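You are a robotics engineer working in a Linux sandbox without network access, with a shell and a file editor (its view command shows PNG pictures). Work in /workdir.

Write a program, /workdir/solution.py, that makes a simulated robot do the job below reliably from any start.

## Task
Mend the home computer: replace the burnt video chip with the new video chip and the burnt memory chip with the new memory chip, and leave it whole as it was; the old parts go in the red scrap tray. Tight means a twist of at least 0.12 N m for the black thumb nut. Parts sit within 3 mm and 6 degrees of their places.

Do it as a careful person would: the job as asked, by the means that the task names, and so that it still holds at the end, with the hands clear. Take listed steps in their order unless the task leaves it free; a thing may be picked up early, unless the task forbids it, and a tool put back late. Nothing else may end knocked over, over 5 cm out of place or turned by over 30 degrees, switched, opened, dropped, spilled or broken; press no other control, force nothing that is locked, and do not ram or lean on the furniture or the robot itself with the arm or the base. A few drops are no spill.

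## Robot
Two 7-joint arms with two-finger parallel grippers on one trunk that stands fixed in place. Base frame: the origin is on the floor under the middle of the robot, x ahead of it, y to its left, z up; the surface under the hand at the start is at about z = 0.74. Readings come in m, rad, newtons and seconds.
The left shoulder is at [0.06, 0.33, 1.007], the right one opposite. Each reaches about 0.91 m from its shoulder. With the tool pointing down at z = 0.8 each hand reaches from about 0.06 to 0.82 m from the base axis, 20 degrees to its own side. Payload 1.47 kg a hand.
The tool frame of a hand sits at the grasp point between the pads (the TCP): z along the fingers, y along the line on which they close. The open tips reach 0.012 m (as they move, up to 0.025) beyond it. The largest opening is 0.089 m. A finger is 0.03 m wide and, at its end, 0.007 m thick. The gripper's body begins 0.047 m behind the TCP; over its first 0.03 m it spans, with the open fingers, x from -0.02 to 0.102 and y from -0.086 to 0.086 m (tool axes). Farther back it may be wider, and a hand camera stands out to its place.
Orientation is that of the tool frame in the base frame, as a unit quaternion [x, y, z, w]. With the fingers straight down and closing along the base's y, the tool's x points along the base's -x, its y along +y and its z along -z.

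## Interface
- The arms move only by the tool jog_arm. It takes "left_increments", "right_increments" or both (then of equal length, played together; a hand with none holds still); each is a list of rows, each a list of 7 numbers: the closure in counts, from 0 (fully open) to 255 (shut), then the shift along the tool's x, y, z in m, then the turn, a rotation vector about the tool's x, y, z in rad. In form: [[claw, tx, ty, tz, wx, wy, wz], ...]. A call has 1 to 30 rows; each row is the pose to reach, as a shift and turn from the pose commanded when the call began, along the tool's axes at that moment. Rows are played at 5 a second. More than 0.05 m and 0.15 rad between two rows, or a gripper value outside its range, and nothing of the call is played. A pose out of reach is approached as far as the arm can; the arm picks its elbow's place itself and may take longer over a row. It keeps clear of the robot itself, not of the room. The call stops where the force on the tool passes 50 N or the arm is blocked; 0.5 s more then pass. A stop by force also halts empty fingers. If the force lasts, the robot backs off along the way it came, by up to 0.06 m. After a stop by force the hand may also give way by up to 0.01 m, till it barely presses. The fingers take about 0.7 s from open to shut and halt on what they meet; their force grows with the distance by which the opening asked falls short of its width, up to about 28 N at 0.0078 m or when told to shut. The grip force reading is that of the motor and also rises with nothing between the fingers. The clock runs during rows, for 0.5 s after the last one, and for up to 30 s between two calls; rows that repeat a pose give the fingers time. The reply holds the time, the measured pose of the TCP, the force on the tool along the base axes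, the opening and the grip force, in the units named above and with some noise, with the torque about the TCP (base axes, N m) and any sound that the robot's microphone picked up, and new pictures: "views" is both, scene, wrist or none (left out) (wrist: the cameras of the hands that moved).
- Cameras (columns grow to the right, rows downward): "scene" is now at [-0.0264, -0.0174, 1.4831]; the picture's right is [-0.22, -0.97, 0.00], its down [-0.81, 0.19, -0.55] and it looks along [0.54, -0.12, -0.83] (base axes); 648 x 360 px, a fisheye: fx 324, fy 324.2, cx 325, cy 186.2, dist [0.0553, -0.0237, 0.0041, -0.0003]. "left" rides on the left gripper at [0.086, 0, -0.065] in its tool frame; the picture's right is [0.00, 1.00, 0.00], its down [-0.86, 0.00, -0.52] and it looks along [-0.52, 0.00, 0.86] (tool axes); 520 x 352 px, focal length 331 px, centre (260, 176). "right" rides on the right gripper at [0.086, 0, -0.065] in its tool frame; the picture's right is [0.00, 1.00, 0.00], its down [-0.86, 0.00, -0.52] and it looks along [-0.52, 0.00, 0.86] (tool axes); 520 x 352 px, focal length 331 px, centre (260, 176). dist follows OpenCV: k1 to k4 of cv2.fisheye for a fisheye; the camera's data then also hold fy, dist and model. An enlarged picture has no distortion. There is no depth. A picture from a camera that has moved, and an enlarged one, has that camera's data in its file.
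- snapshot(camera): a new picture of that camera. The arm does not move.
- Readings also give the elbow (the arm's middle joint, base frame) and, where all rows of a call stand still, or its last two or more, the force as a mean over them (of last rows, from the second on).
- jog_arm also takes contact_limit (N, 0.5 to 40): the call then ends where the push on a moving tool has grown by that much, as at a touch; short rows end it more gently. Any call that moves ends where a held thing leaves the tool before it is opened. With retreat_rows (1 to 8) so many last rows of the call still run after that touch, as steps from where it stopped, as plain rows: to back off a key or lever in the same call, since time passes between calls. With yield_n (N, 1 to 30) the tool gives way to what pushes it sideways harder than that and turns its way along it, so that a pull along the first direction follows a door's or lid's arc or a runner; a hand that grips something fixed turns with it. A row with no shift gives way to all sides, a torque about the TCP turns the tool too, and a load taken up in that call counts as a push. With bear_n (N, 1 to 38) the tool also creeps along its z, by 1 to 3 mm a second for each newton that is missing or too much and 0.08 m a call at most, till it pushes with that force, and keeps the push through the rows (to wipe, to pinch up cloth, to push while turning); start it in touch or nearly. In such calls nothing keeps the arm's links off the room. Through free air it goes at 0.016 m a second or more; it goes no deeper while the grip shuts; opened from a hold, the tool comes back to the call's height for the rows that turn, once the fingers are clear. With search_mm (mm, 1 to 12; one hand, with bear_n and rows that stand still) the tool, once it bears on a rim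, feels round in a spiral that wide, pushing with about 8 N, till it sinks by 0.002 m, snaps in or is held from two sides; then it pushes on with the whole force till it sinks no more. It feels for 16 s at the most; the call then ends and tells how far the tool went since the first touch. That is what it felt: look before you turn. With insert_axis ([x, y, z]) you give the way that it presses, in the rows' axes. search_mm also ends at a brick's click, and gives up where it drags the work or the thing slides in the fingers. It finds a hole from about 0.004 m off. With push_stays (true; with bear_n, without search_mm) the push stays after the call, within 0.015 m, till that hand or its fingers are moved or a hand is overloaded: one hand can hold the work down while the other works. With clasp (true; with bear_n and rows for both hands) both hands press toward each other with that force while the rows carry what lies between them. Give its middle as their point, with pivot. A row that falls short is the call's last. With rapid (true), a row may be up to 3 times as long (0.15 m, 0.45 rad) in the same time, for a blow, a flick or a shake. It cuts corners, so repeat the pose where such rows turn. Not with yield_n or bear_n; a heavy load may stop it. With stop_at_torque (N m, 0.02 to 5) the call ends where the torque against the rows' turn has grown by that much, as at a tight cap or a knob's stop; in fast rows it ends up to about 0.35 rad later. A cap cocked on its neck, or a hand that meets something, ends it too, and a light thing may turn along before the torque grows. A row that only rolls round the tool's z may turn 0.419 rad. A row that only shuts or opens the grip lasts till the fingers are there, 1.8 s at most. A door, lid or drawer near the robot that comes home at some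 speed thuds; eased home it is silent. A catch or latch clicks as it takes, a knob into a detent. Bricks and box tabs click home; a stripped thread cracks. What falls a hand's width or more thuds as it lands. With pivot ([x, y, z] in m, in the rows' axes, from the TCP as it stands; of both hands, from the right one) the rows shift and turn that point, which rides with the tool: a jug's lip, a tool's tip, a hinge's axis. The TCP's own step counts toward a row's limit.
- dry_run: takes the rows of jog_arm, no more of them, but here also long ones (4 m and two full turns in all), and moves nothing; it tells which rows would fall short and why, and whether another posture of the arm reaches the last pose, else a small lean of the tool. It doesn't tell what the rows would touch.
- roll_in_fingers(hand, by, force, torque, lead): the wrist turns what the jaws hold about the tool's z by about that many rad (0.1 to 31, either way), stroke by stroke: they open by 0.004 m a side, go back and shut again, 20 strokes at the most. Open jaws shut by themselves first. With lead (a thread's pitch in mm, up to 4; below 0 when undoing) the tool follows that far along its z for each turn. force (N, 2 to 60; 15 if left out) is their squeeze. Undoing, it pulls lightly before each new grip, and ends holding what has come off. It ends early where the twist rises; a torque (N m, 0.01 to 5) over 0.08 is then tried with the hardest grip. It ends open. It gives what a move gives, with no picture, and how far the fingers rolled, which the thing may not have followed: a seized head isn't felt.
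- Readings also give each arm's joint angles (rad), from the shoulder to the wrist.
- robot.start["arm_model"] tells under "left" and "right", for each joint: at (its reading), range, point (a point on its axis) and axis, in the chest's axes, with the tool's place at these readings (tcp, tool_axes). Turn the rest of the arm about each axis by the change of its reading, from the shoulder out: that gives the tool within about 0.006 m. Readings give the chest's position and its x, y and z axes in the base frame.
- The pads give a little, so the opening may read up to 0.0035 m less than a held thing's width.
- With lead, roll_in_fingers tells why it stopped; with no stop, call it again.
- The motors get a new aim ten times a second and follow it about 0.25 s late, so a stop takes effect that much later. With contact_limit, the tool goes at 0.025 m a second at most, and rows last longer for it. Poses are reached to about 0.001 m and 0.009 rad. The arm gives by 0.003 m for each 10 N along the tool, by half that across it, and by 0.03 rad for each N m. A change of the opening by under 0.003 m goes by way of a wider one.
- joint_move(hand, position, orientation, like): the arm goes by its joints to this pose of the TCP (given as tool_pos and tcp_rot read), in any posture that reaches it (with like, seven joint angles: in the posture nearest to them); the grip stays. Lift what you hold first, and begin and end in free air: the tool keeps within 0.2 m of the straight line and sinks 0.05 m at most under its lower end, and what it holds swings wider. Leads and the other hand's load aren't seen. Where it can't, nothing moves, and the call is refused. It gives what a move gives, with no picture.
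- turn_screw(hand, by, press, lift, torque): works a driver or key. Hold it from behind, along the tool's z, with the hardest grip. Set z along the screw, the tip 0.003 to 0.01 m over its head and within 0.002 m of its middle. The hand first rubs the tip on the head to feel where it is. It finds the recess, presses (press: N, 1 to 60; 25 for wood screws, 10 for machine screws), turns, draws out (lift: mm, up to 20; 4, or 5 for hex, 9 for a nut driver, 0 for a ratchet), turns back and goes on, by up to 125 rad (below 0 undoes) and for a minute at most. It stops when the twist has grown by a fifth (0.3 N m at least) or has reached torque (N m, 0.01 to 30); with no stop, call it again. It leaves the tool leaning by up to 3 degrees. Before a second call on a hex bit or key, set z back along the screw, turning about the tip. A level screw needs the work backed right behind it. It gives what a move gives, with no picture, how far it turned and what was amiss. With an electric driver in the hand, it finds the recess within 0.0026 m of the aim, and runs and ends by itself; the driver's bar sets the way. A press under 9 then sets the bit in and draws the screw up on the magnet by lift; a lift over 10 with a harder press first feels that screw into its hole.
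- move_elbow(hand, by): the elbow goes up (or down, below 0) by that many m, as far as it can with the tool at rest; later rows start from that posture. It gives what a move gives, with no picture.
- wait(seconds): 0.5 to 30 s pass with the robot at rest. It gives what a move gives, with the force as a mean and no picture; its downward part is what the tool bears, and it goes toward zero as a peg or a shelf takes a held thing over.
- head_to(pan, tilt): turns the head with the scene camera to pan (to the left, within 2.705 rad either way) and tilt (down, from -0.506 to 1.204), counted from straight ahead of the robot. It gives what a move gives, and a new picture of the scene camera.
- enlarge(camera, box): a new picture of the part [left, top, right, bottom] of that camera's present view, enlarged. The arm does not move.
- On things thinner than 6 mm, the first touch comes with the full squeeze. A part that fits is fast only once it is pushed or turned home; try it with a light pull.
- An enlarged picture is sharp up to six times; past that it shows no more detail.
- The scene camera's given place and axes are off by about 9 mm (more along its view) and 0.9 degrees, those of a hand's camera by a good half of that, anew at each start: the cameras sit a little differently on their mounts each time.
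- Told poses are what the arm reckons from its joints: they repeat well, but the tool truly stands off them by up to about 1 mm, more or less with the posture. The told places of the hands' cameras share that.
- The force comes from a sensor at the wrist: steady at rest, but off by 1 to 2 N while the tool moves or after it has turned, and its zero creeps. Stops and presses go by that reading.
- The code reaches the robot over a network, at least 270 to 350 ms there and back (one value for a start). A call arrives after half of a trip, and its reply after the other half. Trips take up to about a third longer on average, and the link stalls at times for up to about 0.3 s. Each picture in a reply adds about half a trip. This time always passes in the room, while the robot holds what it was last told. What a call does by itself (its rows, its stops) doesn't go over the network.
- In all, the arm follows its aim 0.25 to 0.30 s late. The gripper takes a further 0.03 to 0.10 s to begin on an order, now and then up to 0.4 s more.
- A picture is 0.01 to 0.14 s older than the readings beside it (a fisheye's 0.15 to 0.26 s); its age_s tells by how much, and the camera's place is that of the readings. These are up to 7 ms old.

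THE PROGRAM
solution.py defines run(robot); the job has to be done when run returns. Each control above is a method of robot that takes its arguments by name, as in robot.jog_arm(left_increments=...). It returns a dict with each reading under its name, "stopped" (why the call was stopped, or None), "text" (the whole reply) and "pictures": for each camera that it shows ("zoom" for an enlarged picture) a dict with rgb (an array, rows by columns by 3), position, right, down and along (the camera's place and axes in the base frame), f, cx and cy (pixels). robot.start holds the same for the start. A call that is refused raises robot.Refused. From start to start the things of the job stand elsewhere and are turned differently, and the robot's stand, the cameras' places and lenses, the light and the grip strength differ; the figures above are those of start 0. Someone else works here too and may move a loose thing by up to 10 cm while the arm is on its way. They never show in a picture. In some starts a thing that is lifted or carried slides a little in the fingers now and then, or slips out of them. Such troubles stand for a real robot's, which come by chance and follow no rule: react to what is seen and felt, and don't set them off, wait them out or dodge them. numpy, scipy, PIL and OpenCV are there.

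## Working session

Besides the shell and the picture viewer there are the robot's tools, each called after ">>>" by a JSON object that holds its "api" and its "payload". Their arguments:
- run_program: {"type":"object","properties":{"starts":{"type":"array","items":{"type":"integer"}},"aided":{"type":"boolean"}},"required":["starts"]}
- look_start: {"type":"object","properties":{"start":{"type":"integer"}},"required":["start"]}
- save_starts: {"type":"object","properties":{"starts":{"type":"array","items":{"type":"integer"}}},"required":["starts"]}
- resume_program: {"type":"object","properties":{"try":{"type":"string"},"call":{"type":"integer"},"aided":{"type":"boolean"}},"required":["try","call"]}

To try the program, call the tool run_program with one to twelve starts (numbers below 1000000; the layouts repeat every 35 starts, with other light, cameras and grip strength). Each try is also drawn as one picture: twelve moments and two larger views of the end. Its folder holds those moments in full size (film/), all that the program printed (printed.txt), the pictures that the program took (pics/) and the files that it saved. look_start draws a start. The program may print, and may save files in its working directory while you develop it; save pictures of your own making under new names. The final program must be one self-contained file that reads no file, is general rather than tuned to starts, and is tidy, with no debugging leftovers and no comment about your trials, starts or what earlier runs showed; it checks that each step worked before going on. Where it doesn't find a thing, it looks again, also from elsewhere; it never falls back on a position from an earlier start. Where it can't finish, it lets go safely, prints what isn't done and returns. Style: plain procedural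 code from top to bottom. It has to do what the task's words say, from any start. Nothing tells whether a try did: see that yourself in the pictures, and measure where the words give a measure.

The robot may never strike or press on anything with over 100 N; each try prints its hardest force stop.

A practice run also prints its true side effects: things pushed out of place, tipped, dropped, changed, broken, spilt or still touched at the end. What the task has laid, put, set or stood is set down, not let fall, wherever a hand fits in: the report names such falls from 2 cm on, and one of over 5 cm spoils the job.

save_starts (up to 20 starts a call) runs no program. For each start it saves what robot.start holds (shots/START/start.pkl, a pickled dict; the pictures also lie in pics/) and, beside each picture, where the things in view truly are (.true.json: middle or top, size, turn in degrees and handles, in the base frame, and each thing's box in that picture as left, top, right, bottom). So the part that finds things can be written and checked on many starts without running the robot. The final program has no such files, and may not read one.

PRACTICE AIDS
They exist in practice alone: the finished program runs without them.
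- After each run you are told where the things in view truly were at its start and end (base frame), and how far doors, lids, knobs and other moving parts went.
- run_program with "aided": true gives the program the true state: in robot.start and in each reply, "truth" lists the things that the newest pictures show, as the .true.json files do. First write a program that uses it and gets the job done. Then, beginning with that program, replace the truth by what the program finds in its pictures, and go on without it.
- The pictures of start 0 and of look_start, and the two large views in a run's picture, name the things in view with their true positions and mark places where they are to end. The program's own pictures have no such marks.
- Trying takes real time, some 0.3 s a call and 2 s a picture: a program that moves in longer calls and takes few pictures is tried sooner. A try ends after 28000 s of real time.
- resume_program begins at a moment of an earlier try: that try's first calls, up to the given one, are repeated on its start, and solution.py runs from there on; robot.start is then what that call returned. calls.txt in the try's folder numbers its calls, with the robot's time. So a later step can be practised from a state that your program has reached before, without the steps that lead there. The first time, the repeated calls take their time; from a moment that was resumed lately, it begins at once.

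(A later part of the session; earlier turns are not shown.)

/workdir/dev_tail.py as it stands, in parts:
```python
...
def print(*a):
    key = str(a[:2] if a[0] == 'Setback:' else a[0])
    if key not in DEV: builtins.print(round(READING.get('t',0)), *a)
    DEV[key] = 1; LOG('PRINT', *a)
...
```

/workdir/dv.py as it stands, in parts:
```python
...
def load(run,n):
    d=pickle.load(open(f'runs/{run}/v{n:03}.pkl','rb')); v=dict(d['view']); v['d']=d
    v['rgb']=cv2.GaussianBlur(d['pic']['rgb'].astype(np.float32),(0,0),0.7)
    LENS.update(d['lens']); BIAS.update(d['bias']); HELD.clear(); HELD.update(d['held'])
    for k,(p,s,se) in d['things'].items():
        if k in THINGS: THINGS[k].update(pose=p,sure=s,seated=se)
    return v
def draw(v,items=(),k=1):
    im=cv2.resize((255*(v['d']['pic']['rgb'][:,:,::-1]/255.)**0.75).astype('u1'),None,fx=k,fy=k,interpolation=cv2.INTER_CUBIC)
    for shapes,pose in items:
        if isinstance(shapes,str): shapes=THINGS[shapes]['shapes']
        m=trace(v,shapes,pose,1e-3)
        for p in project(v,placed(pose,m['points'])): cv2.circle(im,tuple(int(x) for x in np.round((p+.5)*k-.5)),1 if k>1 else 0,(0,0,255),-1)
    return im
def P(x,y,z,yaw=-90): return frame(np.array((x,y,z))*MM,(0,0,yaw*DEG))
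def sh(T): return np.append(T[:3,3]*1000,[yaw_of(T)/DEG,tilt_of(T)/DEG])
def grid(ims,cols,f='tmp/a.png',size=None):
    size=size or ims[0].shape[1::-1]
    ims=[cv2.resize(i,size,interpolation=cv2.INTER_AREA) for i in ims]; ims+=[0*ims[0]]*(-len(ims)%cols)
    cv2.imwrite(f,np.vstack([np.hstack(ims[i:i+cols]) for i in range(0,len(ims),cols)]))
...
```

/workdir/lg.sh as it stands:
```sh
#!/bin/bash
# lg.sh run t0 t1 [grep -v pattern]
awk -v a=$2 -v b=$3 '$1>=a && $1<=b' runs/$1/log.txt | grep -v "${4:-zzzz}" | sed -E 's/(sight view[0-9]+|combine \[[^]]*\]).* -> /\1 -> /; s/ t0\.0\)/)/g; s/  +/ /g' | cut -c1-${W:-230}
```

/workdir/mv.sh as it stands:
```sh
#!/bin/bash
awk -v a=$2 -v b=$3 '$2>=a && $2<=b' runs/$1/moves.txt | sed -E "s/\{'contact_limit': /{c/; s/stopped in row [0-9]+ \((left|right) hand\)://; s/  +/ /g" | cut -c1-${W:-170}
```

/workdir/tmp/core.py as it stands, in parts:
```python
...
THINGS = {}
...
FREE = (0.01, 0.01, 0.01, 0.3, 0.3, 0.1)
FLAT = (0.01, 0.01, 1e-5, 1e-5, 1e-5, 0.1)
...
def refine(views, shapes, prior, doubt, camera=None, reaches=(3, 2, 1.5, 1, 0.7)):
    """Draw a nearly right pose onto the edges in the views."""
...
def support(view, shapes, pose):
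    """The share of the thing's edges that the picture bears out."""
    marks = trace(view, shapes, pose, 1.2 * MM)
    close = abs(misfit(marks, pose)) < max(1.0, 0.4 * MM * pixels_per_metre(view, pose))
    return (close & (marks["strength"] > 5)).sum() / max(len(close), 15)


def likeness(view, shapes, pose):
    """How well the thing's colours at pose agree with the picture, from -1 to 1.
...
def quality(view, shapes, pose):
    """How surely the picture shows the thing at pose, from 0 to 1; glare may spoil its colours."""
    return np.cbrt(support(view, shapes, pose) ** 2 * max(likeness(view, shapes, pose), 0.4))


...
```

>>> {"api": "run_program", "payload": {"starts": [0,10,19,33,36,41,47,52,56,60,64,67], "aided": true}}

```text
start 0: the program ran to its end; ended at 1416 s after 657 calls; force stops 0; side effects: none; picture: runs/019_start0/film.png
truly, at the start (base frame, m): tin shield middle [0.665, 0.018, 0.777], turned -90.0 degrees; new video chip middle [0.53, -0.008, 0.745], turned -166.0 degrees; new memory chip middle [0.854, 0.099, 0.75], turned -134.0 degrees; sound chip middle [0.627, -0.096, 0.758], turned -90.0 degrees; system chip middle [0.663, -0.096, 0.758], turned -90.0 degrees; black thumb nut middle [0.713, 0.08, 0.791], turned -90.0 degrees; black thumb nut middle [0.713, -0.044, 0.791], turned -90.0 degrees; black thumb nut middle [0.617, -0.044, 0.791], turned -90.0 degrees; scrap top [0.814, -0.099, 0.744], turned -6.0 degrees; control panel middle [0.69, -0.285, 0.753], turned 0.0 degrees; panel rest middle [0.69, -0.285, 0.746], turned 0.0 degrees
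truly, at the end (base frame, m): tin shield middle [0.665, 0.018, 0.777], turned -90.0 degrees; new video chip middle [0.701, 0.022, 0.758], turned -90.0 degrees; sound chip middle [0.627, -0.096, 0.758], turned -90.0 degrees; system chip middle [0.663, -0.096, 0.758], turned -90.0 degrees; black thumb nut middle [0.713, -0.044, 0.791], turned -158.0 degrees; black thumb nut middle [0.617, -0.044, 0.791], turned 111.0 degrees; scrap top [0.814, -0.099, 0.744], turned -6.0 degrees; yellow cloth middle [0.663, 0.555, 0.76], its own corners [[0.559, 0.598, 0.75], [0.601, 0.516, 0.741], [0.716, 0.466, 0.741], [0.685, 0.623, 0.742]], 23% lying open; arcade stick case middle [0.665, -0.53, 0.771], turned -90.0 degrees; folded black t-shirt middle [0.492, 0.841, 0.775], turned -89.0 degrees; stall tray middle [0.555, 0.845, 0.754], turned -90.0 degrees; encoder board middle [0.825, -0.505, 0.745], turned -90.0 degrees; sticker box middle [0.815, 0.76, 0.755], turned -95.0 degrees; lever unit middle [0.825, -0.405, 0.781], turned -90.0 degrees; control panel middle [0.69, -0.285, 0.753], turned 0.0 degrees; ball top middle [0.885, -0.63, 0.756], turned 90.0 degrees
508 Setback: the burnt video chip does not come free
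951 Setback: the fingers missed the shield
1416 Both chips are replaced and the computer is shut again.

start 10: the program ran to its end; ended at 1319 s after 654 calls; force stops 0; side effects: none; picture: runs/019_start10/film.png
truly, at the start (base frame, m): tin shield middle [0.615, 0.018, 0.777], turned -90.0 degrees; new video chip middle [0.817, 0.023, 0.749], turned -177.0 degrees; new memory chip middle [0.771, 0.138, 0.745], turned -14.0 degrees; sound chip middle [0.577, -0.096, 0.758], turned -90.0 degrees; system chip middle [0.613, -0.096, 0.758], turned -90.0 degrees; black thumb nut middle [0.663, 0.08, 0.791], turned -90.0 degrees; black thumb nut middle [0.663, -0.044, 0.791], turned -90.0 degrees; black thumb nut middle [0.567, -0.044, 0.791], turned -90.0 degrees; scrap top [0.815, -0.053, 0.744], turned -179.0 degrees; yellow cloth middle [0.613, 0.555, 0.76], its own corners [[0.509, 0.598, 0.75], [0.551, 0.516, 0.741], [0.666, 0.466, 0.741], [0.635, 0.623, 0.742]], 23% lying open
truly, at the end (base frame, m): tin shield middle [0.615, 0.019, 0.777], turned -90.0 degrees; sound chip middle [0.577, -0.096, 0.758], turned -90.0 degrees; system chip middle [0.613, -0.096, 0.758], turned -90.0 degrees; black thumb nut middle [0.663, 0.08, 0.791], turned -62.0 degrees; black thumb nut middle [0.663, -0.044, 0.791], turned -33.0 degrees; black thumb nut middle [0.567, -0.044, 0.791], turned -118.0 degrees; burnt video chip middle [0.799, -0.048, 0.749], turned -144.0 degrees; scrap top [0.815, -0.053, 0.744], turned -179.0 degrees; yellow cloth middle [0.613, 0.555, 0.76], its own corners [[0.509, 0.598, 0.75], [0.551, 0.516, 0.741], [0.666, 0.466, 0.741], [0.635, 0.623, 0.742]], 23% lying open; arcade stick case middle [0.615, -0.53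, 0.771], turned -90.0 degrees; thumb nut middle [0.775, -0.585, 0.748], turned 90.0 degrees; thumb nut middle [0.775, -0.64, 0.748], turned 90.0 degrees; encoder board middle [0.775, -0.505, 0.745], turned -90.0 degrees; folded black t-shirt middle [0.442, 0.84, 0.775], turned -89.0 degrees; sticker box middle [0.765, 0.76, 0.755], turned -95.0 degrees; lever unit middle [0.775, -0.405, 0.781], turned -90.0 degrees
851 Setback: the shield slipped out of the fingers
914 Setback: the far left nut slipped out of the fingers
1318 Both chips are replaced and the computer is shut again.

start 19: the program ran to its end; ended at 1198 s after 609 calls; force stops 0; side effects: none; picture: runs/019_start19/film.png
truly, at the start (base frame, m): tin shield middle [0.615, -0.082, 0.777], turned -90.0 degrees; new video chip middle [0.859, -0.006, 0.745], turned 95.0 degrees; new memory chip middle [0.69, 0.045, 0.745], turned 1.0 degrees; sound chip middle [0.577, -0.196, 0.758], turned -90.0 degrees; system chip middle [0.613, -0.196, 0.758], turned -90.0 degrees; black thumb nut middle [0.663, -0.02, 0.791], turned -90.0 degrees; black thumb nut middle [0.663, -0.144, 0.791], turned -90.0 degrees; black thumb nut middle [0.567, -0.144, 0.791], turned -90.0 degrees; scrap top [0.79, -0.185, 0.744], turned -90.0 degrees; control panel middle [0.64, -0.385, 0.753], turned 0.0 degrees; panel rest middle [0.64, -0.385, 0.746], turned 0.0 degrees; yellow cloth middle [0.613, 0.455, 0.76], its own corners [[0.509, 0.498, 0.75], [0.551, 0.416, 0.741], [0.666, 0.366, 0.741], [0.635, 0.523, 0.742]], 23% lying open
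truly, at the end (base frame, m): tin shield middle [0.616, -0.082, 0.777], turned -90.0 degrees; sound chip middle [0.577, -0.196, 0.758], turned -90.0 degrees; system chip middle [0.613, -0.196, 0.758], turned -90.0 degrees; black thumb nut middle [0.663, -0.02, 0.791], turned 108.0 degrees; black thumb nut middle [0.663, -0.144, 0.791], turned 161.0 degrees; black thumb nut middle [0.567, -0.144, 0.791], turned 13.0 degrees; burnt video chip middle [0.791, -0.166, 0.749], turned -135.0 degrees; scrap top [0.79, -0.185, 0.744], turned -90.0 degrees; arcade stick case middle [0.615, -0.63, 0.771], turned -90.0 degrees; yellow cloth middle [0.613, 0.455, 0.76], its own corners [[0.509, 0.498, 0.75], [0.551, 0.416, 0.741], [0.666, 0.366, 0.741], [0.635, 0.523, 0.742]], 23% lying open; folded black t-shirt middle [0.442, 0.74, 0.775], turned -89.0 degrees; stall tray middle [0.505, 0.745, 0.754], turned -90.0 degrees; folded black t-shirt middle [0.452, 0.745, 0.754], turned -91.0 degrees; control panel middle [0.64, -0.385, 0.753], turned 0.0 degrees; panel rest middle [0.64, -0.385, 0.746], turned 0.0 degrees; sticker box middle [0.765, 0.66, 0.755], turned -95.0 degrees
1197 Both chips are replaced and the computer is shut again.

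start 33: the program ran to its end; ended at 1295 s after 659 calls; force stops 0; side effects: none; picture: runs/019_start33/film.png
truly, at the start (base frame, m): tin shield middle [0.665, 0.118, 0.777], turned -90.0 degrees; new video chip middle [0.779, 0.22, 0.745], turned 79.0 degrees; new memory chip middle [0.903, 0.222, 0.745], turned -144.0 degrees; sound chip middle [0.627, 0.004, 0.758], turned -90.0 degrees; system chip middle [0.663, 0.004, 0.758], turned -90.0 degrees; black thumb nut middle [0.713, 0.18, 0.791], turned -90.0 degrees; black thumb nut middle [0.713, 0.056, 0.791], turned -90.0 degrees; black thumb nut middle [0.617, 0.056, 0.791], turned -90.0 degrees; scrap top [0.84, 0.015, 0.744], turned -90.0 degrees; control panel middle [0.69, -0.185, 0.753], turned 0.0 degrees
truly, at the end (base frame, m): tin shield middle [0.665, 0.119, 0.777], turned -90.0 degrees; sound chip middle [0.627, 0.004, 0.758], turned -90.0 degrees; system chip middle [0.663, 0.004, 0.758], turned -90.0 degrees; black thumb nut middle [0.713, 0.056, 0.791], turned -57.0 degrees; black thumb nut middle [0.617, 0.056, 0.791], turned -156.0 degrees; scrap top [0.84, 0.015, 0.744], turned -90.0 degrees; yellow cloth middle [0.663, 0.655, 0.76], its own corners [[0.559, 0.698, 0.75], [0.601, 0.616, 0.741], [0.716, 0.566, 0.741], [0.685, 0.723, 0.742]], 23% lying open; arcade stick case middle [0.665, -0.43, 0.771], turned -90.0 degrees; encoder board middle [0.825, -0.405, 0.745], turned -90.0 degrees; ball top middle [0.885, -0.53, 0.756], turned 90.0 degrees; folded black t-shirt middle [0.492, 0.941, 0.775], turned -89.0 degrees; stall tray middle [0.555, 0.945, 0.754], turned -90.0 degrees; folded black t-shirt middle [0.502, 0.945, 0.754], turned -91.0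 degrees; sticker box middle [0.815, 0.86, 0.755], turned -95.0 degrees; lever unit middle [0.825, -0.305, 0.781], turned -90.0 degrees
430 Setback: the heat sink slipped out of the fingers
951 Setback: the far left nut slipped out of the fingers
1295 Both chips are replaced and the computer is shut again.

start 36: the program ran to its end; ended at 851 s after 376 calls; force stops 0; side effects: none; picture: runs/019_start36/film.png
truly, at the start (base frame, m): tin shield middle [0.665, 0.068, 0.777], turned -90.0 degrees; new video chip middle [0.501, 0.001, 0.745], turned -175.0 degrees; new memory chip middle [0.735, 0.258, 0.745], turned -81.0 degrees; sound chip middle [0.627, -0.046, 0.758], turned -90.0 degrees; system chip middle [0.663, -0.046, 0.758], turned -90.0 degrees; black thumb nut middle [0.713, 0.13, 0.791], turned -90.0 degrees; black thumb nut middle [0.713, 0.006, 0.791], turned -90.0 degrees; black thumb nut middle [0.617, 0.006, 0.791], turned -90.0 degrees; scrap top [0.824, -0.019, 0.744], turned 15.0 degrees
truly, at the end (base frame, m): tin shield middle [0.545, 0.307, 0.764], turned -90.0 degrees; new video chip middle [0.701, 0.072, 0.758], turned -90.0 degrees; processor chip middle [0.666, 0.072, 0.758], turned -90.0 degrees; sound chip middle [0.627, -0.046, 0.758], turned -90.0 degrees; system chip middle [0.663, -0.046, 0.758], turned -90.0 degrees; heat sink middle [0.701, 0.072, 0.767], turned -90.0 degrees; clock board middle [0.451, 0.104, 0.747], turned -90.0 degrees; black thumb nut middle [0.517, 0.08, 0.748], turned 38.0 degrees; black thumb nut middle [0.511, -0.069, 0.748], turned -98.0 degrees; scrap top [0.825, -0.019, 0.744], turned 15.0 degrees; yellow cloth middle [0.663, 0.605, 0.76], its own corners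 [[0.559, 0.648, 0.75], [0.601, 0.566, 0.741], [0.716, 0.516, 0.741], [0.685, 0.673, 0.742]], 23% lying open; arcade stick case middle [0.665, -0.48, 0.771], turned -90.0 degrees; encoder board middle [0.825, -0.455, 0.745], turned -90.0 degrees; folded black t-shirt middle [0.492, 0.891, 0.775], turned -89.0 degrees; stall tray middle [0.555, 0.895, 0.754], turned -90.0 degrees; ball top middle [0.885, -0.58, 0.756], turned 90.0 degrees
724 Setback: no grip reaches the clock board
850 Not done: fit the clock board

start 41: the program ran to its end; ended at 1250 s after 640 calls; force stops 0; side effects: none; picture: runs/019_start41/film.png
truly, at the start (base frame, m): tin shield middle [0.565, -0.082, 0.777], turned -90.0 degrees; new video chip middle [0.797, -0.07, 0.745], turned -82.0 degrees; new memory chip middle [0.699, -0.009, 0.752], turned 112.0 degrees; sound chip middle [0.527, -0.196, 0.758], turned -90.0 degrees; system chip middle [0.563, -0.196, 0.758], turned -90.0 degrees; black thumb nut middle [0.613, -0.02, 0.791], turned -90.0 degrees; black thumb nut middle [0.613, -0.144, 0.791], turned -90.0 degrees; black thumb nut middle [0.517, -0.144, 0.791], turned -90.0 degrees; scrap top [0.699, -0.223, 0.744], turned -86.0 degrees; control panel middle [0.59, -0.385, 0.753], turned 0.0 degrees; panel rest middle [0.59, -0.385, 0.746], turned 0.0 degrees; red scrap tray middle [0.699, -0.223, 0.751], turned -86.0 degrees; dust washer middle [0.76, -0.425, 0.751], turned 90.0 degrees; washer stand middle [0.76, -0.425, 0.747], turned 90.0 degrees; lever unit middle [0.725, -0.505, 0.781], turned -90.0 degrees; arcade stick case middle [0.565, -0.63, 0.771], turned -90.0 degrees
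truly, at the end (base frame, m): tin shield middle [0.566, -0.082, 0.777], turned -90.0 degrees; sound chip middle [0.527, -0.196, 0.758], turned -90.0 degrees; system chip middle [0.563, -0.196, 0.758], turned -90.0 degrees; black thumb nut middle [0.613, -0.144, 0.791], turned 142.0 degrees; black thumb nut middle [0.517, -0.144, 0.791], turned 134.0 degrees; burnt video chip middle [0.697, -0.205, 0.749], turned -120.0 degrees; scrap top [0.699, -0.223, 0.744], turned -86.0 degrees; arcade stick case middle [0.565, -0.63, 0.771], turned -90.0 degrees; yellow cloth middle [0.563, 0.455, 0.76], its own corners [[0.459, 0.498, 0.75], [0.502, 0.416, 0.741], [0.616, 0.366, 0.741], [0.585, 0.522, 0.742]], 23% lying open; encoder board middle [0.725, -0.605, 0.745], turned -90.0 degrees; lever unit middle [0.725, -0.505, 0.781], turned -90.0 degrees; sticker box middle [0.715, 0.66, 0.755], turned -95.0 degrees; control panel middle [0.59, -0.385, 0.753], turned 0.0 degrees; thumb nut middle [0.725, -0.685, 0.748], turned 90.0 degrees; stall tray middle [0.455, 0.745, 0.754], turned -90.0 degrees; panel rest middle [0.59, -0.385, 0.746], turned 0.0 degrees
1250 Both chips are replaced and the computer is shut again.

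start 47: the program ran to its end; ended at 1410 s after 713 calls; force stops 0; side effects: none; picture: runs/019_start47/film.png
truly, at the start (base frame, m): tin shield middle [0.665, 0.068, 0.777], turned -90.0 degrees; new video chip middle [0.767, -0.093, 0.745], turned -85.0 degrees; new memory chip middle [0.764, 0.199, 0.745], turned -91.0 degrees; sound chip middle [0.627, -0.046, 0.758], turned -90.0 degrees; system chip middle [0.663, -0.046, 0.758], turned -90.0 degrees; black thumb nut middle [0.713, 0.13, 0.791], turned -90.0 degrees; black thumb nut middle [0.713, 0.006, 0.791], turned -90.0 degrees; black thumb nut middle [0.617, 0.006, 0.791], turned -90.0 degrees; scrap top [0.84, -0.035, 0.744], turned -90.0 degrees
truly, at the end (base frame, m): tin shield middle [0.665, 0.067, 0.777], turned -90.0 degrees; new video chip middle [0.701, 0.072, 0.758], turned -90.0 degrees; sound chip middle [0.627, -0.046, 0.758], turned -90.0 degrees; system chip middle [0.663, -0.046, 0.758], turned -90.0 degrees; black thumb nut middle [0.713, 0.006, 0.791], turned -27.0 degrees; black thumb nut middle [0.617, 0.006, 0.791], turned 173.0 degrees; scrap top [0.84, -0.035, 0.744], turned -90.0 degrees; yellow cloth middle [0.663, 0.605, 0.76], its own corners [[0.559, 0.648, 0.75], [0.602, 0.566, 0.741], [0.716, 0.516, 0.741], [0.685, 0.672, 0.742]], 23% lying open; arcade stick case middle [0.665, -0.48, 0.771], turned -90.0 degrees; encoder board middle [0.825, -0.455, 0.745], turned -90.0 degrees; folded black t-shirt middle [0.492, 0.89, 0.775], turned -89.0 degrees; ball top middle [0.885, -0.58, 0.756], turned 90.0 degrees; folded black t-shirt middle [0.502, 0.894, 0.754], turned -91.0 degrees; stall tray middle [0.555, 0.895, 0.754], turned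 -90.0 degrees; lever unit middle [0.825, -0.355, 0.781], turned -90.0 degrees; sticker box middle [0.815, 0.81, 0.755], turned -95.0 degrees
811 Setback: the new memory chip needs a better grip
856 Setback: the new memory chip slipped out of the fingers
1410 Both chips are replaced and the computer is shut again.

start 52: the program ran to its end; ended at 1197 s after 590 calls; force stops 0; side effects: none; picture: runs/019_start52/film.png
truly, at the start (base frame, m): tin shield middle [0.565, -0.032, 0.777], turned -90.0 degrees; new video chip middle [0.57, 0.102, 0.745], turned 10.0 degrees; new memory chip middle [0.445, -0.024, 0.745], turned 2.0 degrees; sound chip middle [0.527, -0.146, 0.758], turned -90.0 degrees; system chip middle [0.563, -0.146, 0.758], turned -90.0 degrees; black thumb nut middle [0.613, 0.03, 0.791], turned -90.0 degrees; black thumb nut middle [0.613, -0.094, 0.791], turned -90.0 degrees; black thumb nut middle [0.517, -0.094, 0.791], turned -90.0 degrees; scrap top [0.74, -0.135, 0.744], turned -90.0 degrees; control panel middle [0.59, -0.335, 0.753], turned 0.0 degrees; panel rest middle [0.59, -0.335, 0.746], turned 0.0 degrees; chip pad middle [0.74, 0.005, 0.744], turned -90.0 degrees
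truly, at the end (base frame, m): tin shield middle [0.566, -0.031, 0.777], turned -90.0 degrees; new memory chip middle [0.53, -0.026, 0.758], turned -90.0 degrees; sound chip middle [0.527, -0.146, 0.758], turned -90.0 degrees; system chip middle [0.563, -0.146, 0.758], turned -90.0 degrees; black thumb nut middle [0.613, -0.094, 0.791], turned -16.0 degrees; black thumb nut middle [0.517, -0.094, 0.791], turned 76.0 degrees; burnt video chip middle [0.737, -0.115, 0.749], turned -125.0 degrees; scrap top [0.74, -0.135, 0.744], turned -90.0 degrees; arcade stick case middle [0.565, -0.58, 0.771], turned -90.0 degrees; yellow cloth middle [0.563, 0.505, 0.76], its own corners [[0.459, 0.548, 0.75], [0.501, 0.466, 0.741], [0.616, 0.416, 0.741], [0.585, 0.573, 0.742]], 23% lying open; encoder board middle [0.725, -0.555, 0.745], turned -90.0 degrees; thumb nut middle [0.725, -0.635, 0.748], turned 90.0 degrees; lever unit middle [0.725, -0.455, 0.781], turned -90.0 degrees; thumb nut middle [0.725, -0.69, 0.748], turned 90.0 degrees; sticker box middle [0.715, 0.71, 0.755], turned -95.0 degrees; shaft sleeve middle [0.78, -0.61, 0.759], turned 90.0 degrees
1197 Both chips are replaced and the computer is shut again.

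start 56: the program ran to its end; ended at 1528 s after 747 calls; force stops 0; side effects: none; picture: runs/019_start56/film.png
truly, at the start (base frame, m): tin shield middle [0.665, 0.018, 0.777], turned -90.0 degrees; new video chip middle [0.831, 0.094, 0.753], turned 130.0 degrees; new memory chip middle [0.773, -0.052, 0.745], turned 94.0 degrees; sound chip middle [0.627, -0.096, 0.758], turned -90.0 degrees; system chip middle [0.663, -0.096, 0.758], turned -90.0 degrees; black thumb nut middle [0.713, 0.08, 0.791], turned -90.0 degrees; black thumb nut middle [0.713, -0.044, 0.791], turned -90.0 degrees; black thumb nut middle [0.617, -0.044, 0.791], turned -90.0 degrees; scrap top [0.84, -0.085, 0.744], turned -90.0 degrees; control panel middle [0.69, -0.285, 0.753], turned 0.0 degrees; panel rest middle [0.69, -0.285, 0.746], turned 0.0 degrees
truly, at the end (base frame, m): tin shield middle [0.665, 0.019, 0.777], turned -90.0 degrees; new memory chip middle [0.63, 0.024, 0.758], turned -90.0 degrees; sound chip middle [0.627, -0.096, 0.758], turned -90.0 degrees; system chip middle [0.663, -0.096, 0.758], turned -90.0 degrees; black thumb nut middle [0.713, -0.044, 0.791], turned -140.0 degrees; black thumb nut middle [0.617, -0.044, 0.791], turned 112.0 degrees; scrap top [0.84, -0.085, 0.744], turned -90.0 degrees; yellow cloth middle [0.663, 0.555, 0.76], its own corners [[0.559, 0.598, 0.75], [0.601, 0.516, 0.741], [0.716, 0.466, 0.741], [0.685, 0.623, 0.742]], 23% lying open; arcade stick case middle [0.665, -0.53, 0.771], turned -90.0 degrees; stall tray middle [0.555, 0.845, 0.754], turned -90.0 degrees; encoder board middle [0.825, -0.505, 0.745], turned -90.0 degrees; sticker box middle [0.815, 0.76, 0.755], turned -95.0 degrees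; lever unit middle [0.825, -0.405, 0.781], turned -90.0 degrees; control panel middle [0.69, -0.285, 0.753], turned 0.0 degrees; ball top middle [0.885, -0.63, 0.756], turned 90.0 degrees; panel rest middle [0.69, -0.285, 0.746], turned 0.0 degrees
1527 Both chips are replaced and the computer is shut again.

start 60: the program ran to its end; ended at 1219 s after 600 calls; force stops 0; side effects: none; picture: runs/019_start60/film.png
truly, at the start (base frame, m): tin shield middle [0.565, -0.032, 0.777], turned -90.0 degrees; new video chip middle [0.65, 0.186, 0.745], turned -22.0 degrees; new memory chip middle [0.72, 0.083, 0.745], turned 11.0 degrees; sound chip middle [0.527, -0.146, 0.758], turned -90.0 degrees; system chip middle [0.563, -0.146, 0.758], turned -90.0 degrees; black thumb nut middle [0.613, 0.03, 0.791], turned -90.0 degrees; black thumb nut middle [0.613, -0.094, 0.791], turned -90.0 degrees; black thumb nut middle [0.517, -0.094, 0.791], turned -90.0 degrees; scrap top [0.724, -0.153, 0.744], turned -48.0 degrees; control panel middle [0.59, -0.335, 0.753], turned 0.0 degrees; panel rest middle [0.59, -0.335, 0.746], turned 0.0 degrees; red scrap tray middle [0.724, -0.153, 0.751], turned -48.0 degrees
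truly, at the end (base frame, m): tin shield middle [0.565, -0.033, 0.777], turned -90.0 degrees; sound chip middle [0.527, -0.146, 0.758], turned -90.0 degrees; system chip middle [0.563, -0.146, 0.758], turned -90.0 degrees; black thumb nut middle [0.613, -0.094, 0.791], turned -19.0 degrees; black thumb nut middle [0.517, -0.094, 0.791], turned 13.0 degrees; burnt video chip middle [0.706, -0.131, 0.749], turned -120.0 degrees; scrap top [0.724, -0.153, 0.744], turned -48.0 degrees; arcade stick case middle [0.565, -0.58, 0.771], turned -90.0 degrees; yellow cloth middle [0.563, 0.505, 0.76], its own corners [[0.459, 0.548, 0.75], [0.501, 0.466, 0.741], [0.616, 0.416, 0.741], [0.585, 0.573, 0.742]], 23% lying open; encoder board middle [0.725, -0.555, 0.745], turned -90.0 degrees; thumb nut middle [0.725, -0.635, 0.748], turned 90.0 degrees; lever unit middle [0.725, -0.455, 0.781], turned -90.0 degrees; thumb nut middle [0.725, -0.69, 0.748], turned 90.0 degrees; sticker box middle [0.715, 0.71, 0.755], turned -95.0 degrees; shaft sleeve middle [0.78, -0.61, 0.759], turned 90.0 degrees; stall tray middle [0.455, 0.795, 0.754], turned -90.0 degrees
1059 Setback: the fingers missed the near nut
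1219 Both chips are replaced and the computer is shut again.

start 64: the program ran to its end; ended at 1164 s after 570 calls; force stops 0; side effects: none; picture: runs/019_start64/film.png
truly, at the start (base frame, m): tin shield middle [0.615, 0.118, 0.777], turned -90.0 degrees; new video chip middle [0.477, 0.156, 0.745], turned -63.0 degrees; new memory chip middle [0.701, 0.28, 0.745], turned -17.0 degrees; sound chip middle [0.577, 0.004, 0.758], turned -90.0 degrees; system chip middle [0.613, 0.004, 0.758], turned -90.0 degrees; black thumb nut middle [0.663, 0.18, 0.791], turned -90.0 degrees; black thumb nut middle [0.567, 0.056, 0.791], turned -90.0 degrees; scrap top [0.777, 0.011, 0.744], turned -34.0 degrees; control panel middle [0.64, -0.185, 0.753], turned 0.0 degrees; panel rest middle [0.64, -0.185, 0.746], turned 0.0 degrees; arcade stick case middle [0.615, -0.43, 0.771], turned -90.0 degrees; lever unit middle [0.775, -0.305, 0.781], turned -90.0 degrees
truly, at the end (base frame, m): tin shield middle [0.615, 0.118, 0.777], turned -90.0 degrees; new video chip middle [0.651, 0.122, 0.758], turned -90.0 degrees; sound chip middle [0.577, 0.004, 0.758], turned -90.0 degrees; system chip middle [0.613, 0.004, 0.758], turned -90.0 degrees; black thumb nut middle [0.663, 0.056, 0.791], turned -156.0 degrees; black thumb nut middle [0.567, 0.056, 0.791], turned 167.0 degrees; burnt video chip middle [0.764, 0.024, 0.749], turned -26.0 degrees; scrap top [0.777, 0.011, 0.744], turned -34.0 degrees; yellow cloth middle [0.613, 0.655, 0.76], its own corners [[0.509, 0.698, 0.75], [0.551, 0.616, 0.741], [0.666, 0.566, 0.741], [0.635, 0.723, 0.742]], 23% lying open; arcade stick case middle [0.615, -0.43, 0.771], turned -90.0 degrees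; thumb nut middle [0.775, -0.54, 0.748], turned 90.0 degrees; ball top middle [0.835, -0.53, 0.756], turned 90.0 degrees; encoder board middle [0.775, -0.405, 0.745], turned -90.0 degrees; sticker box middle [0.765, 0.86, 0.755], turned -95.0 degrees; lever unit middle [0.775, -0.305, 0.781], turned -90.0 degrees; folded black t-shirt middle [0.442, 0.94, 0.775], turned -89.0 degrees
1164 Both chips are replaced and the computer is shut again.

start 67: the program ran to its end; ended at 820 s after 377 calls; force stops 0; side effects: none; picture: runs/019_start67/film.png
truly, at the start (base frame, m): tin shield middle [0.665, -0.082, 0.777], turned -90.0 degrees; new video chip middle [0.65, 0.073, 0.745], turned -62.0 degrees; new memory chip middle [0.523, -0.202, 0.745], turned -43.0 degrees; sound chip middle [0.627, -0.196, 0.758], turned -90.0 degrees; system chip middle [0.663, -0.196, 0.758], turned -90.0 degrees; black thumb nut middle [0.713, -0.02, 0.791], turned -90.0 degrees; black thumb nut middle [0.713, -0.144, 0.791], turned -90.0 degrees; black thumb nut middle [0.617, -0.144, 0.791], turned -90.0 degrees; scrap top [0.84, -0.185, 0.744], turned -90.0 degrees
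truly, at the end (base frame, m): tin shield middle [0.453, 0.154, 0.764], turned -90.0 degrees; processor chip middle [0.666, -0.078, 0.758], turned -90.0 degrees; new memory chip middle [0.63, -0.076, 0.758], turned -90.0 degrees; sound chip middle [0.627, -0.196, 0.758], turned -90.0 degrees; system chip middle [0.663, -0.196, 0.758], turned -90.0 degrees; heat sink middle [0.701, -0.078, 0.767], turned -90.0 degrees; clock board middle [0.45, -0.106, 0.747], turned -90.0 degrees; black thumb nut middle [0.518, -0.13, 0.748], turned -126.0 degrees; black thumb nut middle [0.512, -0.069, 0.748], turned -174.0 degrees; scrap top [0.84, -0.185, 0.744], turned -90.0 degrees; arcade stick case middle [0.665, -0.63, 0.771], turned -90.0 degrees; folded black t-shirt middle [0.492, 0.741, 0.775], turned -89.0 degrees; yellow cloth middle [0.663, 0.455, 0.76], its own corners [[0.559, 0.498, 0.75], [0.601, 0.416, 0.741], [0.716, 0.366, 0.741], [0.685, 0.523, 0.742]], 23% lying open; stall tray middle [0.555, 0.745, 0.754], turned -90.0 degrees; folded black t-shirt middle [0.502, 0.745, 0.754], turned -91.0 degrees; control panel middle [0.69, -0.385, 0.753], turned 0.0 degrees
701 Setback: no grip reaches the clock board
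820 Not done: fit the clock board
```

```bash
cd /workdir && ./lg.sh 019_start36 520 740 sight | cut -c1-200 | grep -i -E "clock|plan_|set_down"; echo; ./lg.sh 019_start67 500 720 sight | grep -i -E "clock|plan_|set_down"; echo; ./lg.sh 019_start0 480 560 sight; ./mv.sh 019_start0 495 530
```

```text
 558.1 plan_proper_grip heat sink -> [left (490.3 129.6 772.0 y-90.3) 0.0220] 
 587.9 >>> take_off clock board call 271 real 796
 587.9 plan_proper_grip clock board -> [left (630.0 72.6 793.9 y-90.3 t-0.0) 0.0240] 
 599.3 take clock board [..] -> None (-1.6 0.6 33.1 y0.1 t-0.1) op 0.0239 
 599.3 plan_free_place -> (450.6 102.7 773.1 y-90.0 t-0.1) 
 609.5 set_down (450.6 102.7 773.1 y-90.0 t-0.1) -> None 
 609.5 plan_proper_grip burnt memory chip -> [right (630.0 74.6 781.2 y89.7 t-0.0) 0.0160] 
 631.0 plan_tray_place -> (832.2 -23.8 777.7 y45.0 t-35.0) 
 643.8 set_down (832.2 -23.8 777.7 y45.0 t-35.0) -> None 
 677.2 plan_proper_grip new memory chip -> [left (734.9 258.4 768.2 y-80.9) 0.0160] 
 712.4 >>> fit clock board call 347 real 924
 724.3 examine clock board (450.7 104.7 740.0 y-90.1) True 0.0000 -> (450.4 104.6 750.3 y-90.0 t-2.5) T[[451 104 747] y-90.0 t0 z[0.74, 0.755]] cpu7.3
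 724.3 plan_proper_grip clock board -> None 
 724.3 PRINT Setback: no grip reaches the clock board
 724.3 >>> fit clock board call 353 real 959

 506.2 plan_proper_grip new video chip -> [right (649.9 73.8 768.2 y117.9 t-0.0) 0.0160] 
 542.3 plan_proper_grip heat sink -> [right (461.3 -32.3 772.0 y90.4) 0.0220] 
 574.5 >>> take_off clock board call 269 real 779
 574.5 plan_proper_grip clock board -> [right (630.1 -77.4 793.9 y90.2 t-0.0) 0.0240] 
 585.9 take clock board [..] -> None (1.7 0.4 32.1 y179.8 t-0.5) op 0.0239 
 585.9 plan_free_place -> (449.5 -106.8 772.1 y90.0 t-0.5) 
 595.2 set_down (449.5 -106.8 772.1 y90.0 t-0.5) -> None 
 595.2 plan_proper_grip burnt memory chip -> [right (630.1 -75.4 781.2 y90.2 t-0.0) 0.0160] 
 614.5 plan_tray_place -> (825.0 -212.6 777.0 y15.0 t-14.0) 
 626.4 set_down (825.0 -212.6 777.0 y15.0 t-14.0) -> None 
 653.6 plan_proper_grip new memory chip -> [right (523.5 -201.1 768.2 y-43.2 t-0.0) 0.0160] 
 691.8 >>> fit clock board call 348 real 899
 700.9 examine clock board (450.4 -105.0 740.0 y-89.8) True 0.0000 -> (449.6 -105.3 751.1 y90.1 t-3.0) T[[ 450 -106 747] y-90.0 t0 z[0.74, 0.755]] cpu3.9
 700.9 plan_proper_grip clock board -> None 
 700.9 PRINT Setback: no grip reaches the clock board
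 700.9 >>> fit clock board call 354 real 928

 482.0 combine [view18 view19] -> (814.7 -97.7 739.8 y173.9 t0.7) 0.51/0.98 0.90/0.97 
 482.0 examine scrap tray (815.9 -98.0 740.0 y175.0) False 0.0000 -> (814.9 -97.7 740.0 y173.9) T[[814 -99 751] y-6.0 t0 z[0.74, 0.762]] 
 482.0 plan_proper_grip burnt video chip -> [right (700.5 22.3 781.2 y90.2 t-2.5) 0.0160] 
 507.9 PRINT Setback: the burnt video chip does not come free
 507.9 >>> scrap burnt video chip call 197 real 704
 514.1 examine burnt video chip (700.2 22.7 753.2 y-90.4) True 0.0000 -> (701.3 23.0 753.2 y-89.9) T[[701 22 758] y-90.0 t0 z[0.753, 0.762]] 
 514.1 plan_proper_grip burnt video chip -> [right (700.5 22.3 781.2 y90.2 t-2.5) 0.0160] 
 525.0 take burnt video chip [(0.5 -0.9 28.2 y-180.0 t-2.5)] -> None (-0.2 -0.2 28.4 y179.9 t-2.8) op 0.016 
 539.2 combine [view21 view22] -> (814.5 -97.7 739.9 y173.9 t0.6) 0.54/0.91 0.82/0.92 
 539.2 examine scrap tray (814.9 -97.7 740.0 y173.9) True 0.0000 -> (814.6 -97.5 740.0 y173.8) T[[814 -99 751] y-6.0 t0 z[0.74, 0.762]] 
 539.2 plan_tray_place -> (791.8 -98.4 777.6 y30.0 t-14.0) 
 550.1 set_down (791.8 -98.4 777.6 y30.0 t-14.0) -> None 
192 495.2 r 1 180 (700.4 22.8 780.6 y90.4 t-2.7) F [0.0, -0.2, 0.2] Mz 0.0 op 0.0255 0.1 j 0.6 1.3 -0.4 0.6 0.5 1.3 -1.2 
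193 496.4 r 1 180 (700.5 22.0 780.5 y90.3 t-2.9) F [0.0, -0.1, 0.1] Mz 0.01 op 0.0255 0.0 j 0.7 1.3 -0.5 0.7 0.5 1.2 -1.2 
194 502.3 r 1 255 (699.6 21.9 780.6 y90.0 t-2.7) F [-2.4, -0.3, 0.1] Mz -0.11 op 0.0163 28.2 j 0.7 1.3 -0.5 0.7 0.5 1.2 -1.2 
195 504.3 r 1 255 {c20} (699.4 21.9 780.7 y89.7 t-2.6) F [-3.6, 0.0, -0.1] Mz -0.15 op 0.016 27.9 j 0.7 1.3 -0.4 0.7 0.4 1.2 -1.2 heard: pop | TOUCH
196 506.0 r 1 175 (700.5 21.9 780.7 y90.4 t-2.8) F [0.0, 0.0, -0.1] Mz -0.01 op 0.0277 0.0 j 0.7 1.3 -0.4 0.6 0.4 1.2 -1.2 heard: snap
197 507.9 r 1 175 (699.8 21.0 809.7 y90.4 t-3.1) F [0.0, 0.3, 0.0] Mz -0.01 op 0.0277 0.1 j 0.7 1.2 -0.4 0.7 0.4 1.3 -1.2 
198 509.9 r 1 175 (699.7 22.1 821.5 y90.4 t-3.1) F [-0.1, -0.1, -0.1] Mz 0.0 op 0.0277 0.0 j 0.7 1.2 -0.4 0.6 0.4 1.3 -1.2 
199 511.6 r 1 0 (698.8 22.2 821.7 y90.2 t-3.1) F [0.1, 0.1, -0.2] Mz 0.0 op 0.0889 0.0 j 0.7 1.2 -0.4 0.7 0.4 1.3 -1.2 
200 512.8 r 1 0 (698.8 22.2 816.8 y90.2 t-3.1) F [0.0, 0.0, 0.2] Mz -0.01 op 0.0889 0.1 j 0.7 1.2 -0.4 0.7 0.4 1.3 -1.2 
203 516.0 r 1 0 (699.1 21.9 821.2 y90.1 t-3.1) F [-0.2, -0.2, -0.3] Mz 0.0 op 0.0889 0.0 j 0.7 1.2 -0.4 0.7 0.4 1.3 -1.2 
204 517.7 r 1 180 (700.4 22.2 821.7 y90.1 t-3.2) F [-0.3, 0.0, 0.2] Mz -0.01 op 0.0255 0.1 j 0.6 1.2 -0.4 0.6 0.4 1.3 -1.2 
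205 519.0 r 1 180 (700.8 22.3 801.6 y90.2 t-3.2) F [0.0, 0.0, -0.1] Mz 0.0 op 0.0255 0.0 j 0.7 1.2 -0.4 0.7 0.4 1.3 -1.2 
206 520.9 r 1 180 {c5} (700.7 22.2 781.7 y90.1 t-2.8) F [0.1, 0.0, 0.3] Mz 0.0 op 0.0255 0.2 j 0.6 1.3 -0.4 0.6 0.4 1.2 -1.2 
207 522.0 r 1 180 (700.5 22.4 781.4 y90.2 t-2.8) F [0.1, 0.0, 0.1] Mz -0.01 op 0.0255 0.0 j 0.6 1.3 -0.4 0.6 0.4 1.2 -1.2 
208 523.4 r 1 255 (700.3 23.1 781.9 y90.3 t-2.6) F [0.1, 1.6, 1.1] Mz -0.07 op 0.0163 27.4 j 0.6 1.3 -0.4 0.6 0.4 1.3 -1.2 
209 525.0 r 1 255 {c20} (700.0 22.1 796.3 y90.5 t-2.6) F [-0.1, -0.3, 0.1] Mz 0.0 op 0.016 28.2 j 0.6 1.2 -0.4 0.6 0.4 1.3 -1.2 heard: pop
210 526.5 r 2 255 (700.2 22.6 836.8 y90.5 t-3.5) F [-0.4, 0.1, 0.3] Mz 0.0 op 0.016 28.1 j 0.6 1.2 -0.4 0.6 0.4 1.3 -1.2 
211 528.9 r 7 255 (809.0 -98.6 835.9 y90.9 t-15.9) F [-0.8, -0.4, 0.7] Mz 0.02 op 0.016 27.8 j 0.4 1.2 -0.4 0.6 0.4 1.1 -1.4 
```

```bash
cd /workdir && ./lg.sh 019_start36 712 760 | cut -c1-200; ./lg.sh 019_start67 691 730 | cut -c1-200
```

```text
 712.4 sight view36 -> (630.1 74.2 753.5 y-90.4 t1.3) sup 0.97 like 0.89 
 712.4 examine new memory chip (630.0 74.6 753.0 y-90.3) True 0.0000 -> (630.0 74.7 753.0 y-90.4) T[[630 74 758] y-90.0 t0 z[0.753, 0.762]] 
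 712.4 >>> fit clock board call 347 real 924
 717.1 sight view37 -> (450.7 105.2 749.1 y-90.1 t-0.4) sup 0.95 like 0.61 cpu2.8
 724.3 sight view38 -> (450.3 104.2 749.6 y-90.2 t-1.6) sup 0.97 like 0.72 
 724.3 combine [view37 view38] -> (450.4 104.6 750.3 y-90.0 t-2.5) 0.91/0.61 0.93/0.72 
 724.3 examine clock board (450.7 104.7 740.0 y-90.1) True 0.0000 -> (450.4 104.6 750.3 y-90.0 t-2.5) T[[451 104 747] y-90.0 t0 z[0.74, 0.755]] cpu7.3
 724.3 plan_proper_grip clock board -> None 
 724.3 PRINT Setback: no grip reaches the clock board
 724.3 >>> fit clock board call 353 real 959
 746.5 sight view39 -> (450.8 105.1 738.5 y-90.1 t0.7) sup 0.88 like 0.74 
 746.5 examine clock board (450.4 104.6 750.3 y-90.0 t-2.5) True 0.0000 -> (450.4 104.9 750.3 y-90.2 t-2.5) T[[451 104 747] y-90.0 t0 z[0.74, 0.755]] 
 746.5 plan_proper_grip clock board -> None 
 746.5 PRINT Setback: no grip reaches the clock board
 746.5 >>> fit clock board call 356 real 997
 691.8 sight view36 -> (630.1 -74.1 754.2 y-89.5 t1.7) sup 1.00 like 0.96 
 691.8 examine new memory chip (630.1 -75.4 753.0 y-89.8) True 0.0000 -> (630.2 -75.3 753.0 y-89.5) T[[630 -76 758] y-90.0 t0 z[0.753, 0.762]] 
 691.8 >>> fit clock board call 348 real 899
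 696.4 sight view37 -> (450.2 -106.3 737.8 y-89.8 t0.7) sup 0.87 like 0.93 
 700.9 sight view38 -> (449.8 -105.3 738.6 y-89.6 t0.3) sup 0.78 like 0.92 
 700.9 combine [view37 view38] -> (450.1 -105.3 739.2 y-89.8 t0.8) 0.75/0.93 0.81/0.92 
 700.9 examine clock board (450.4 -105.0 740.0 y-89.8) True 0.0000 -> (449.6 -105.3 751.1 y90.1 t-3.0) T[[ 450 -106 747] y-90.0 t0 z[0.74, 0.755]] cpu3.9
 700.9 plan_proper_grip clock board -> None 
 700.9 PRINT Setback: no grip reaches the clock board
 700.9 >>> fit clock board call 354 real 928
 722.5 sight view39 -> (450.0 -106.0 749.9 y90.2 t-0.4) sup 0.97 like 0.75 
 722.5 examine clock board (449.6 -105.3 751.1 y90.1 t-3.0) True 0.0000 -> (449.6 -105.6 751.1 y90.3 t-3.0) T[[ 450 -106 747] y-90.0 t0 z[0.74, 0.755]] 
 722.5 plan_proper_grip clock board -> None 
 722.5 PRINT Setback: no grip reaches the clock board
 722.5 >>> fit clock board call 357 real 961
```

```bash
cd /workdir && cat > tmp/o3.py <<'E'
exec(open('dv.py').read())
ims=[]
for run,good,bad in (('019_start36',P(450.7,104.7,740,-90.1),P(450.7,105.2,749.1,-90.1)),('019_start67',P(450.2,-105.5,740,-89.8),P(450,-106,749.9,90.2))):
    v=load(run,37); s=THINGS['clock board']['shapes']
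    good=refine([v],s,good,FLAT); bad=refine([v],s,bad,FREE)
    for p in (good,bad): print(sh(p),support(v,s,p),likeness(v,s,p),quality(v,s,p)); ims.append(draw(v,[(s,p)],2))
grid(ims,2,size=(780,528))
E
python3 tmp/o3.py
```

```text
[450.59 103.91 740.   -90.03   0.  ] 0.7338501291989664 0.7317166 0.7331382535428737
[450.67 112.03 740.66 -89.99   7.06] 0.3989769820971867 0.5669766 0.44855972221518264
[ 450.12 -105.28  740.    -89.76    0.  ] 0.7660098522167488 0.92180043 0.8147703314463903
[ 450.2  -110.89  738.14   90.18    1.12] 0.49076517150395776 0.67289037 0.5452101421616077
```

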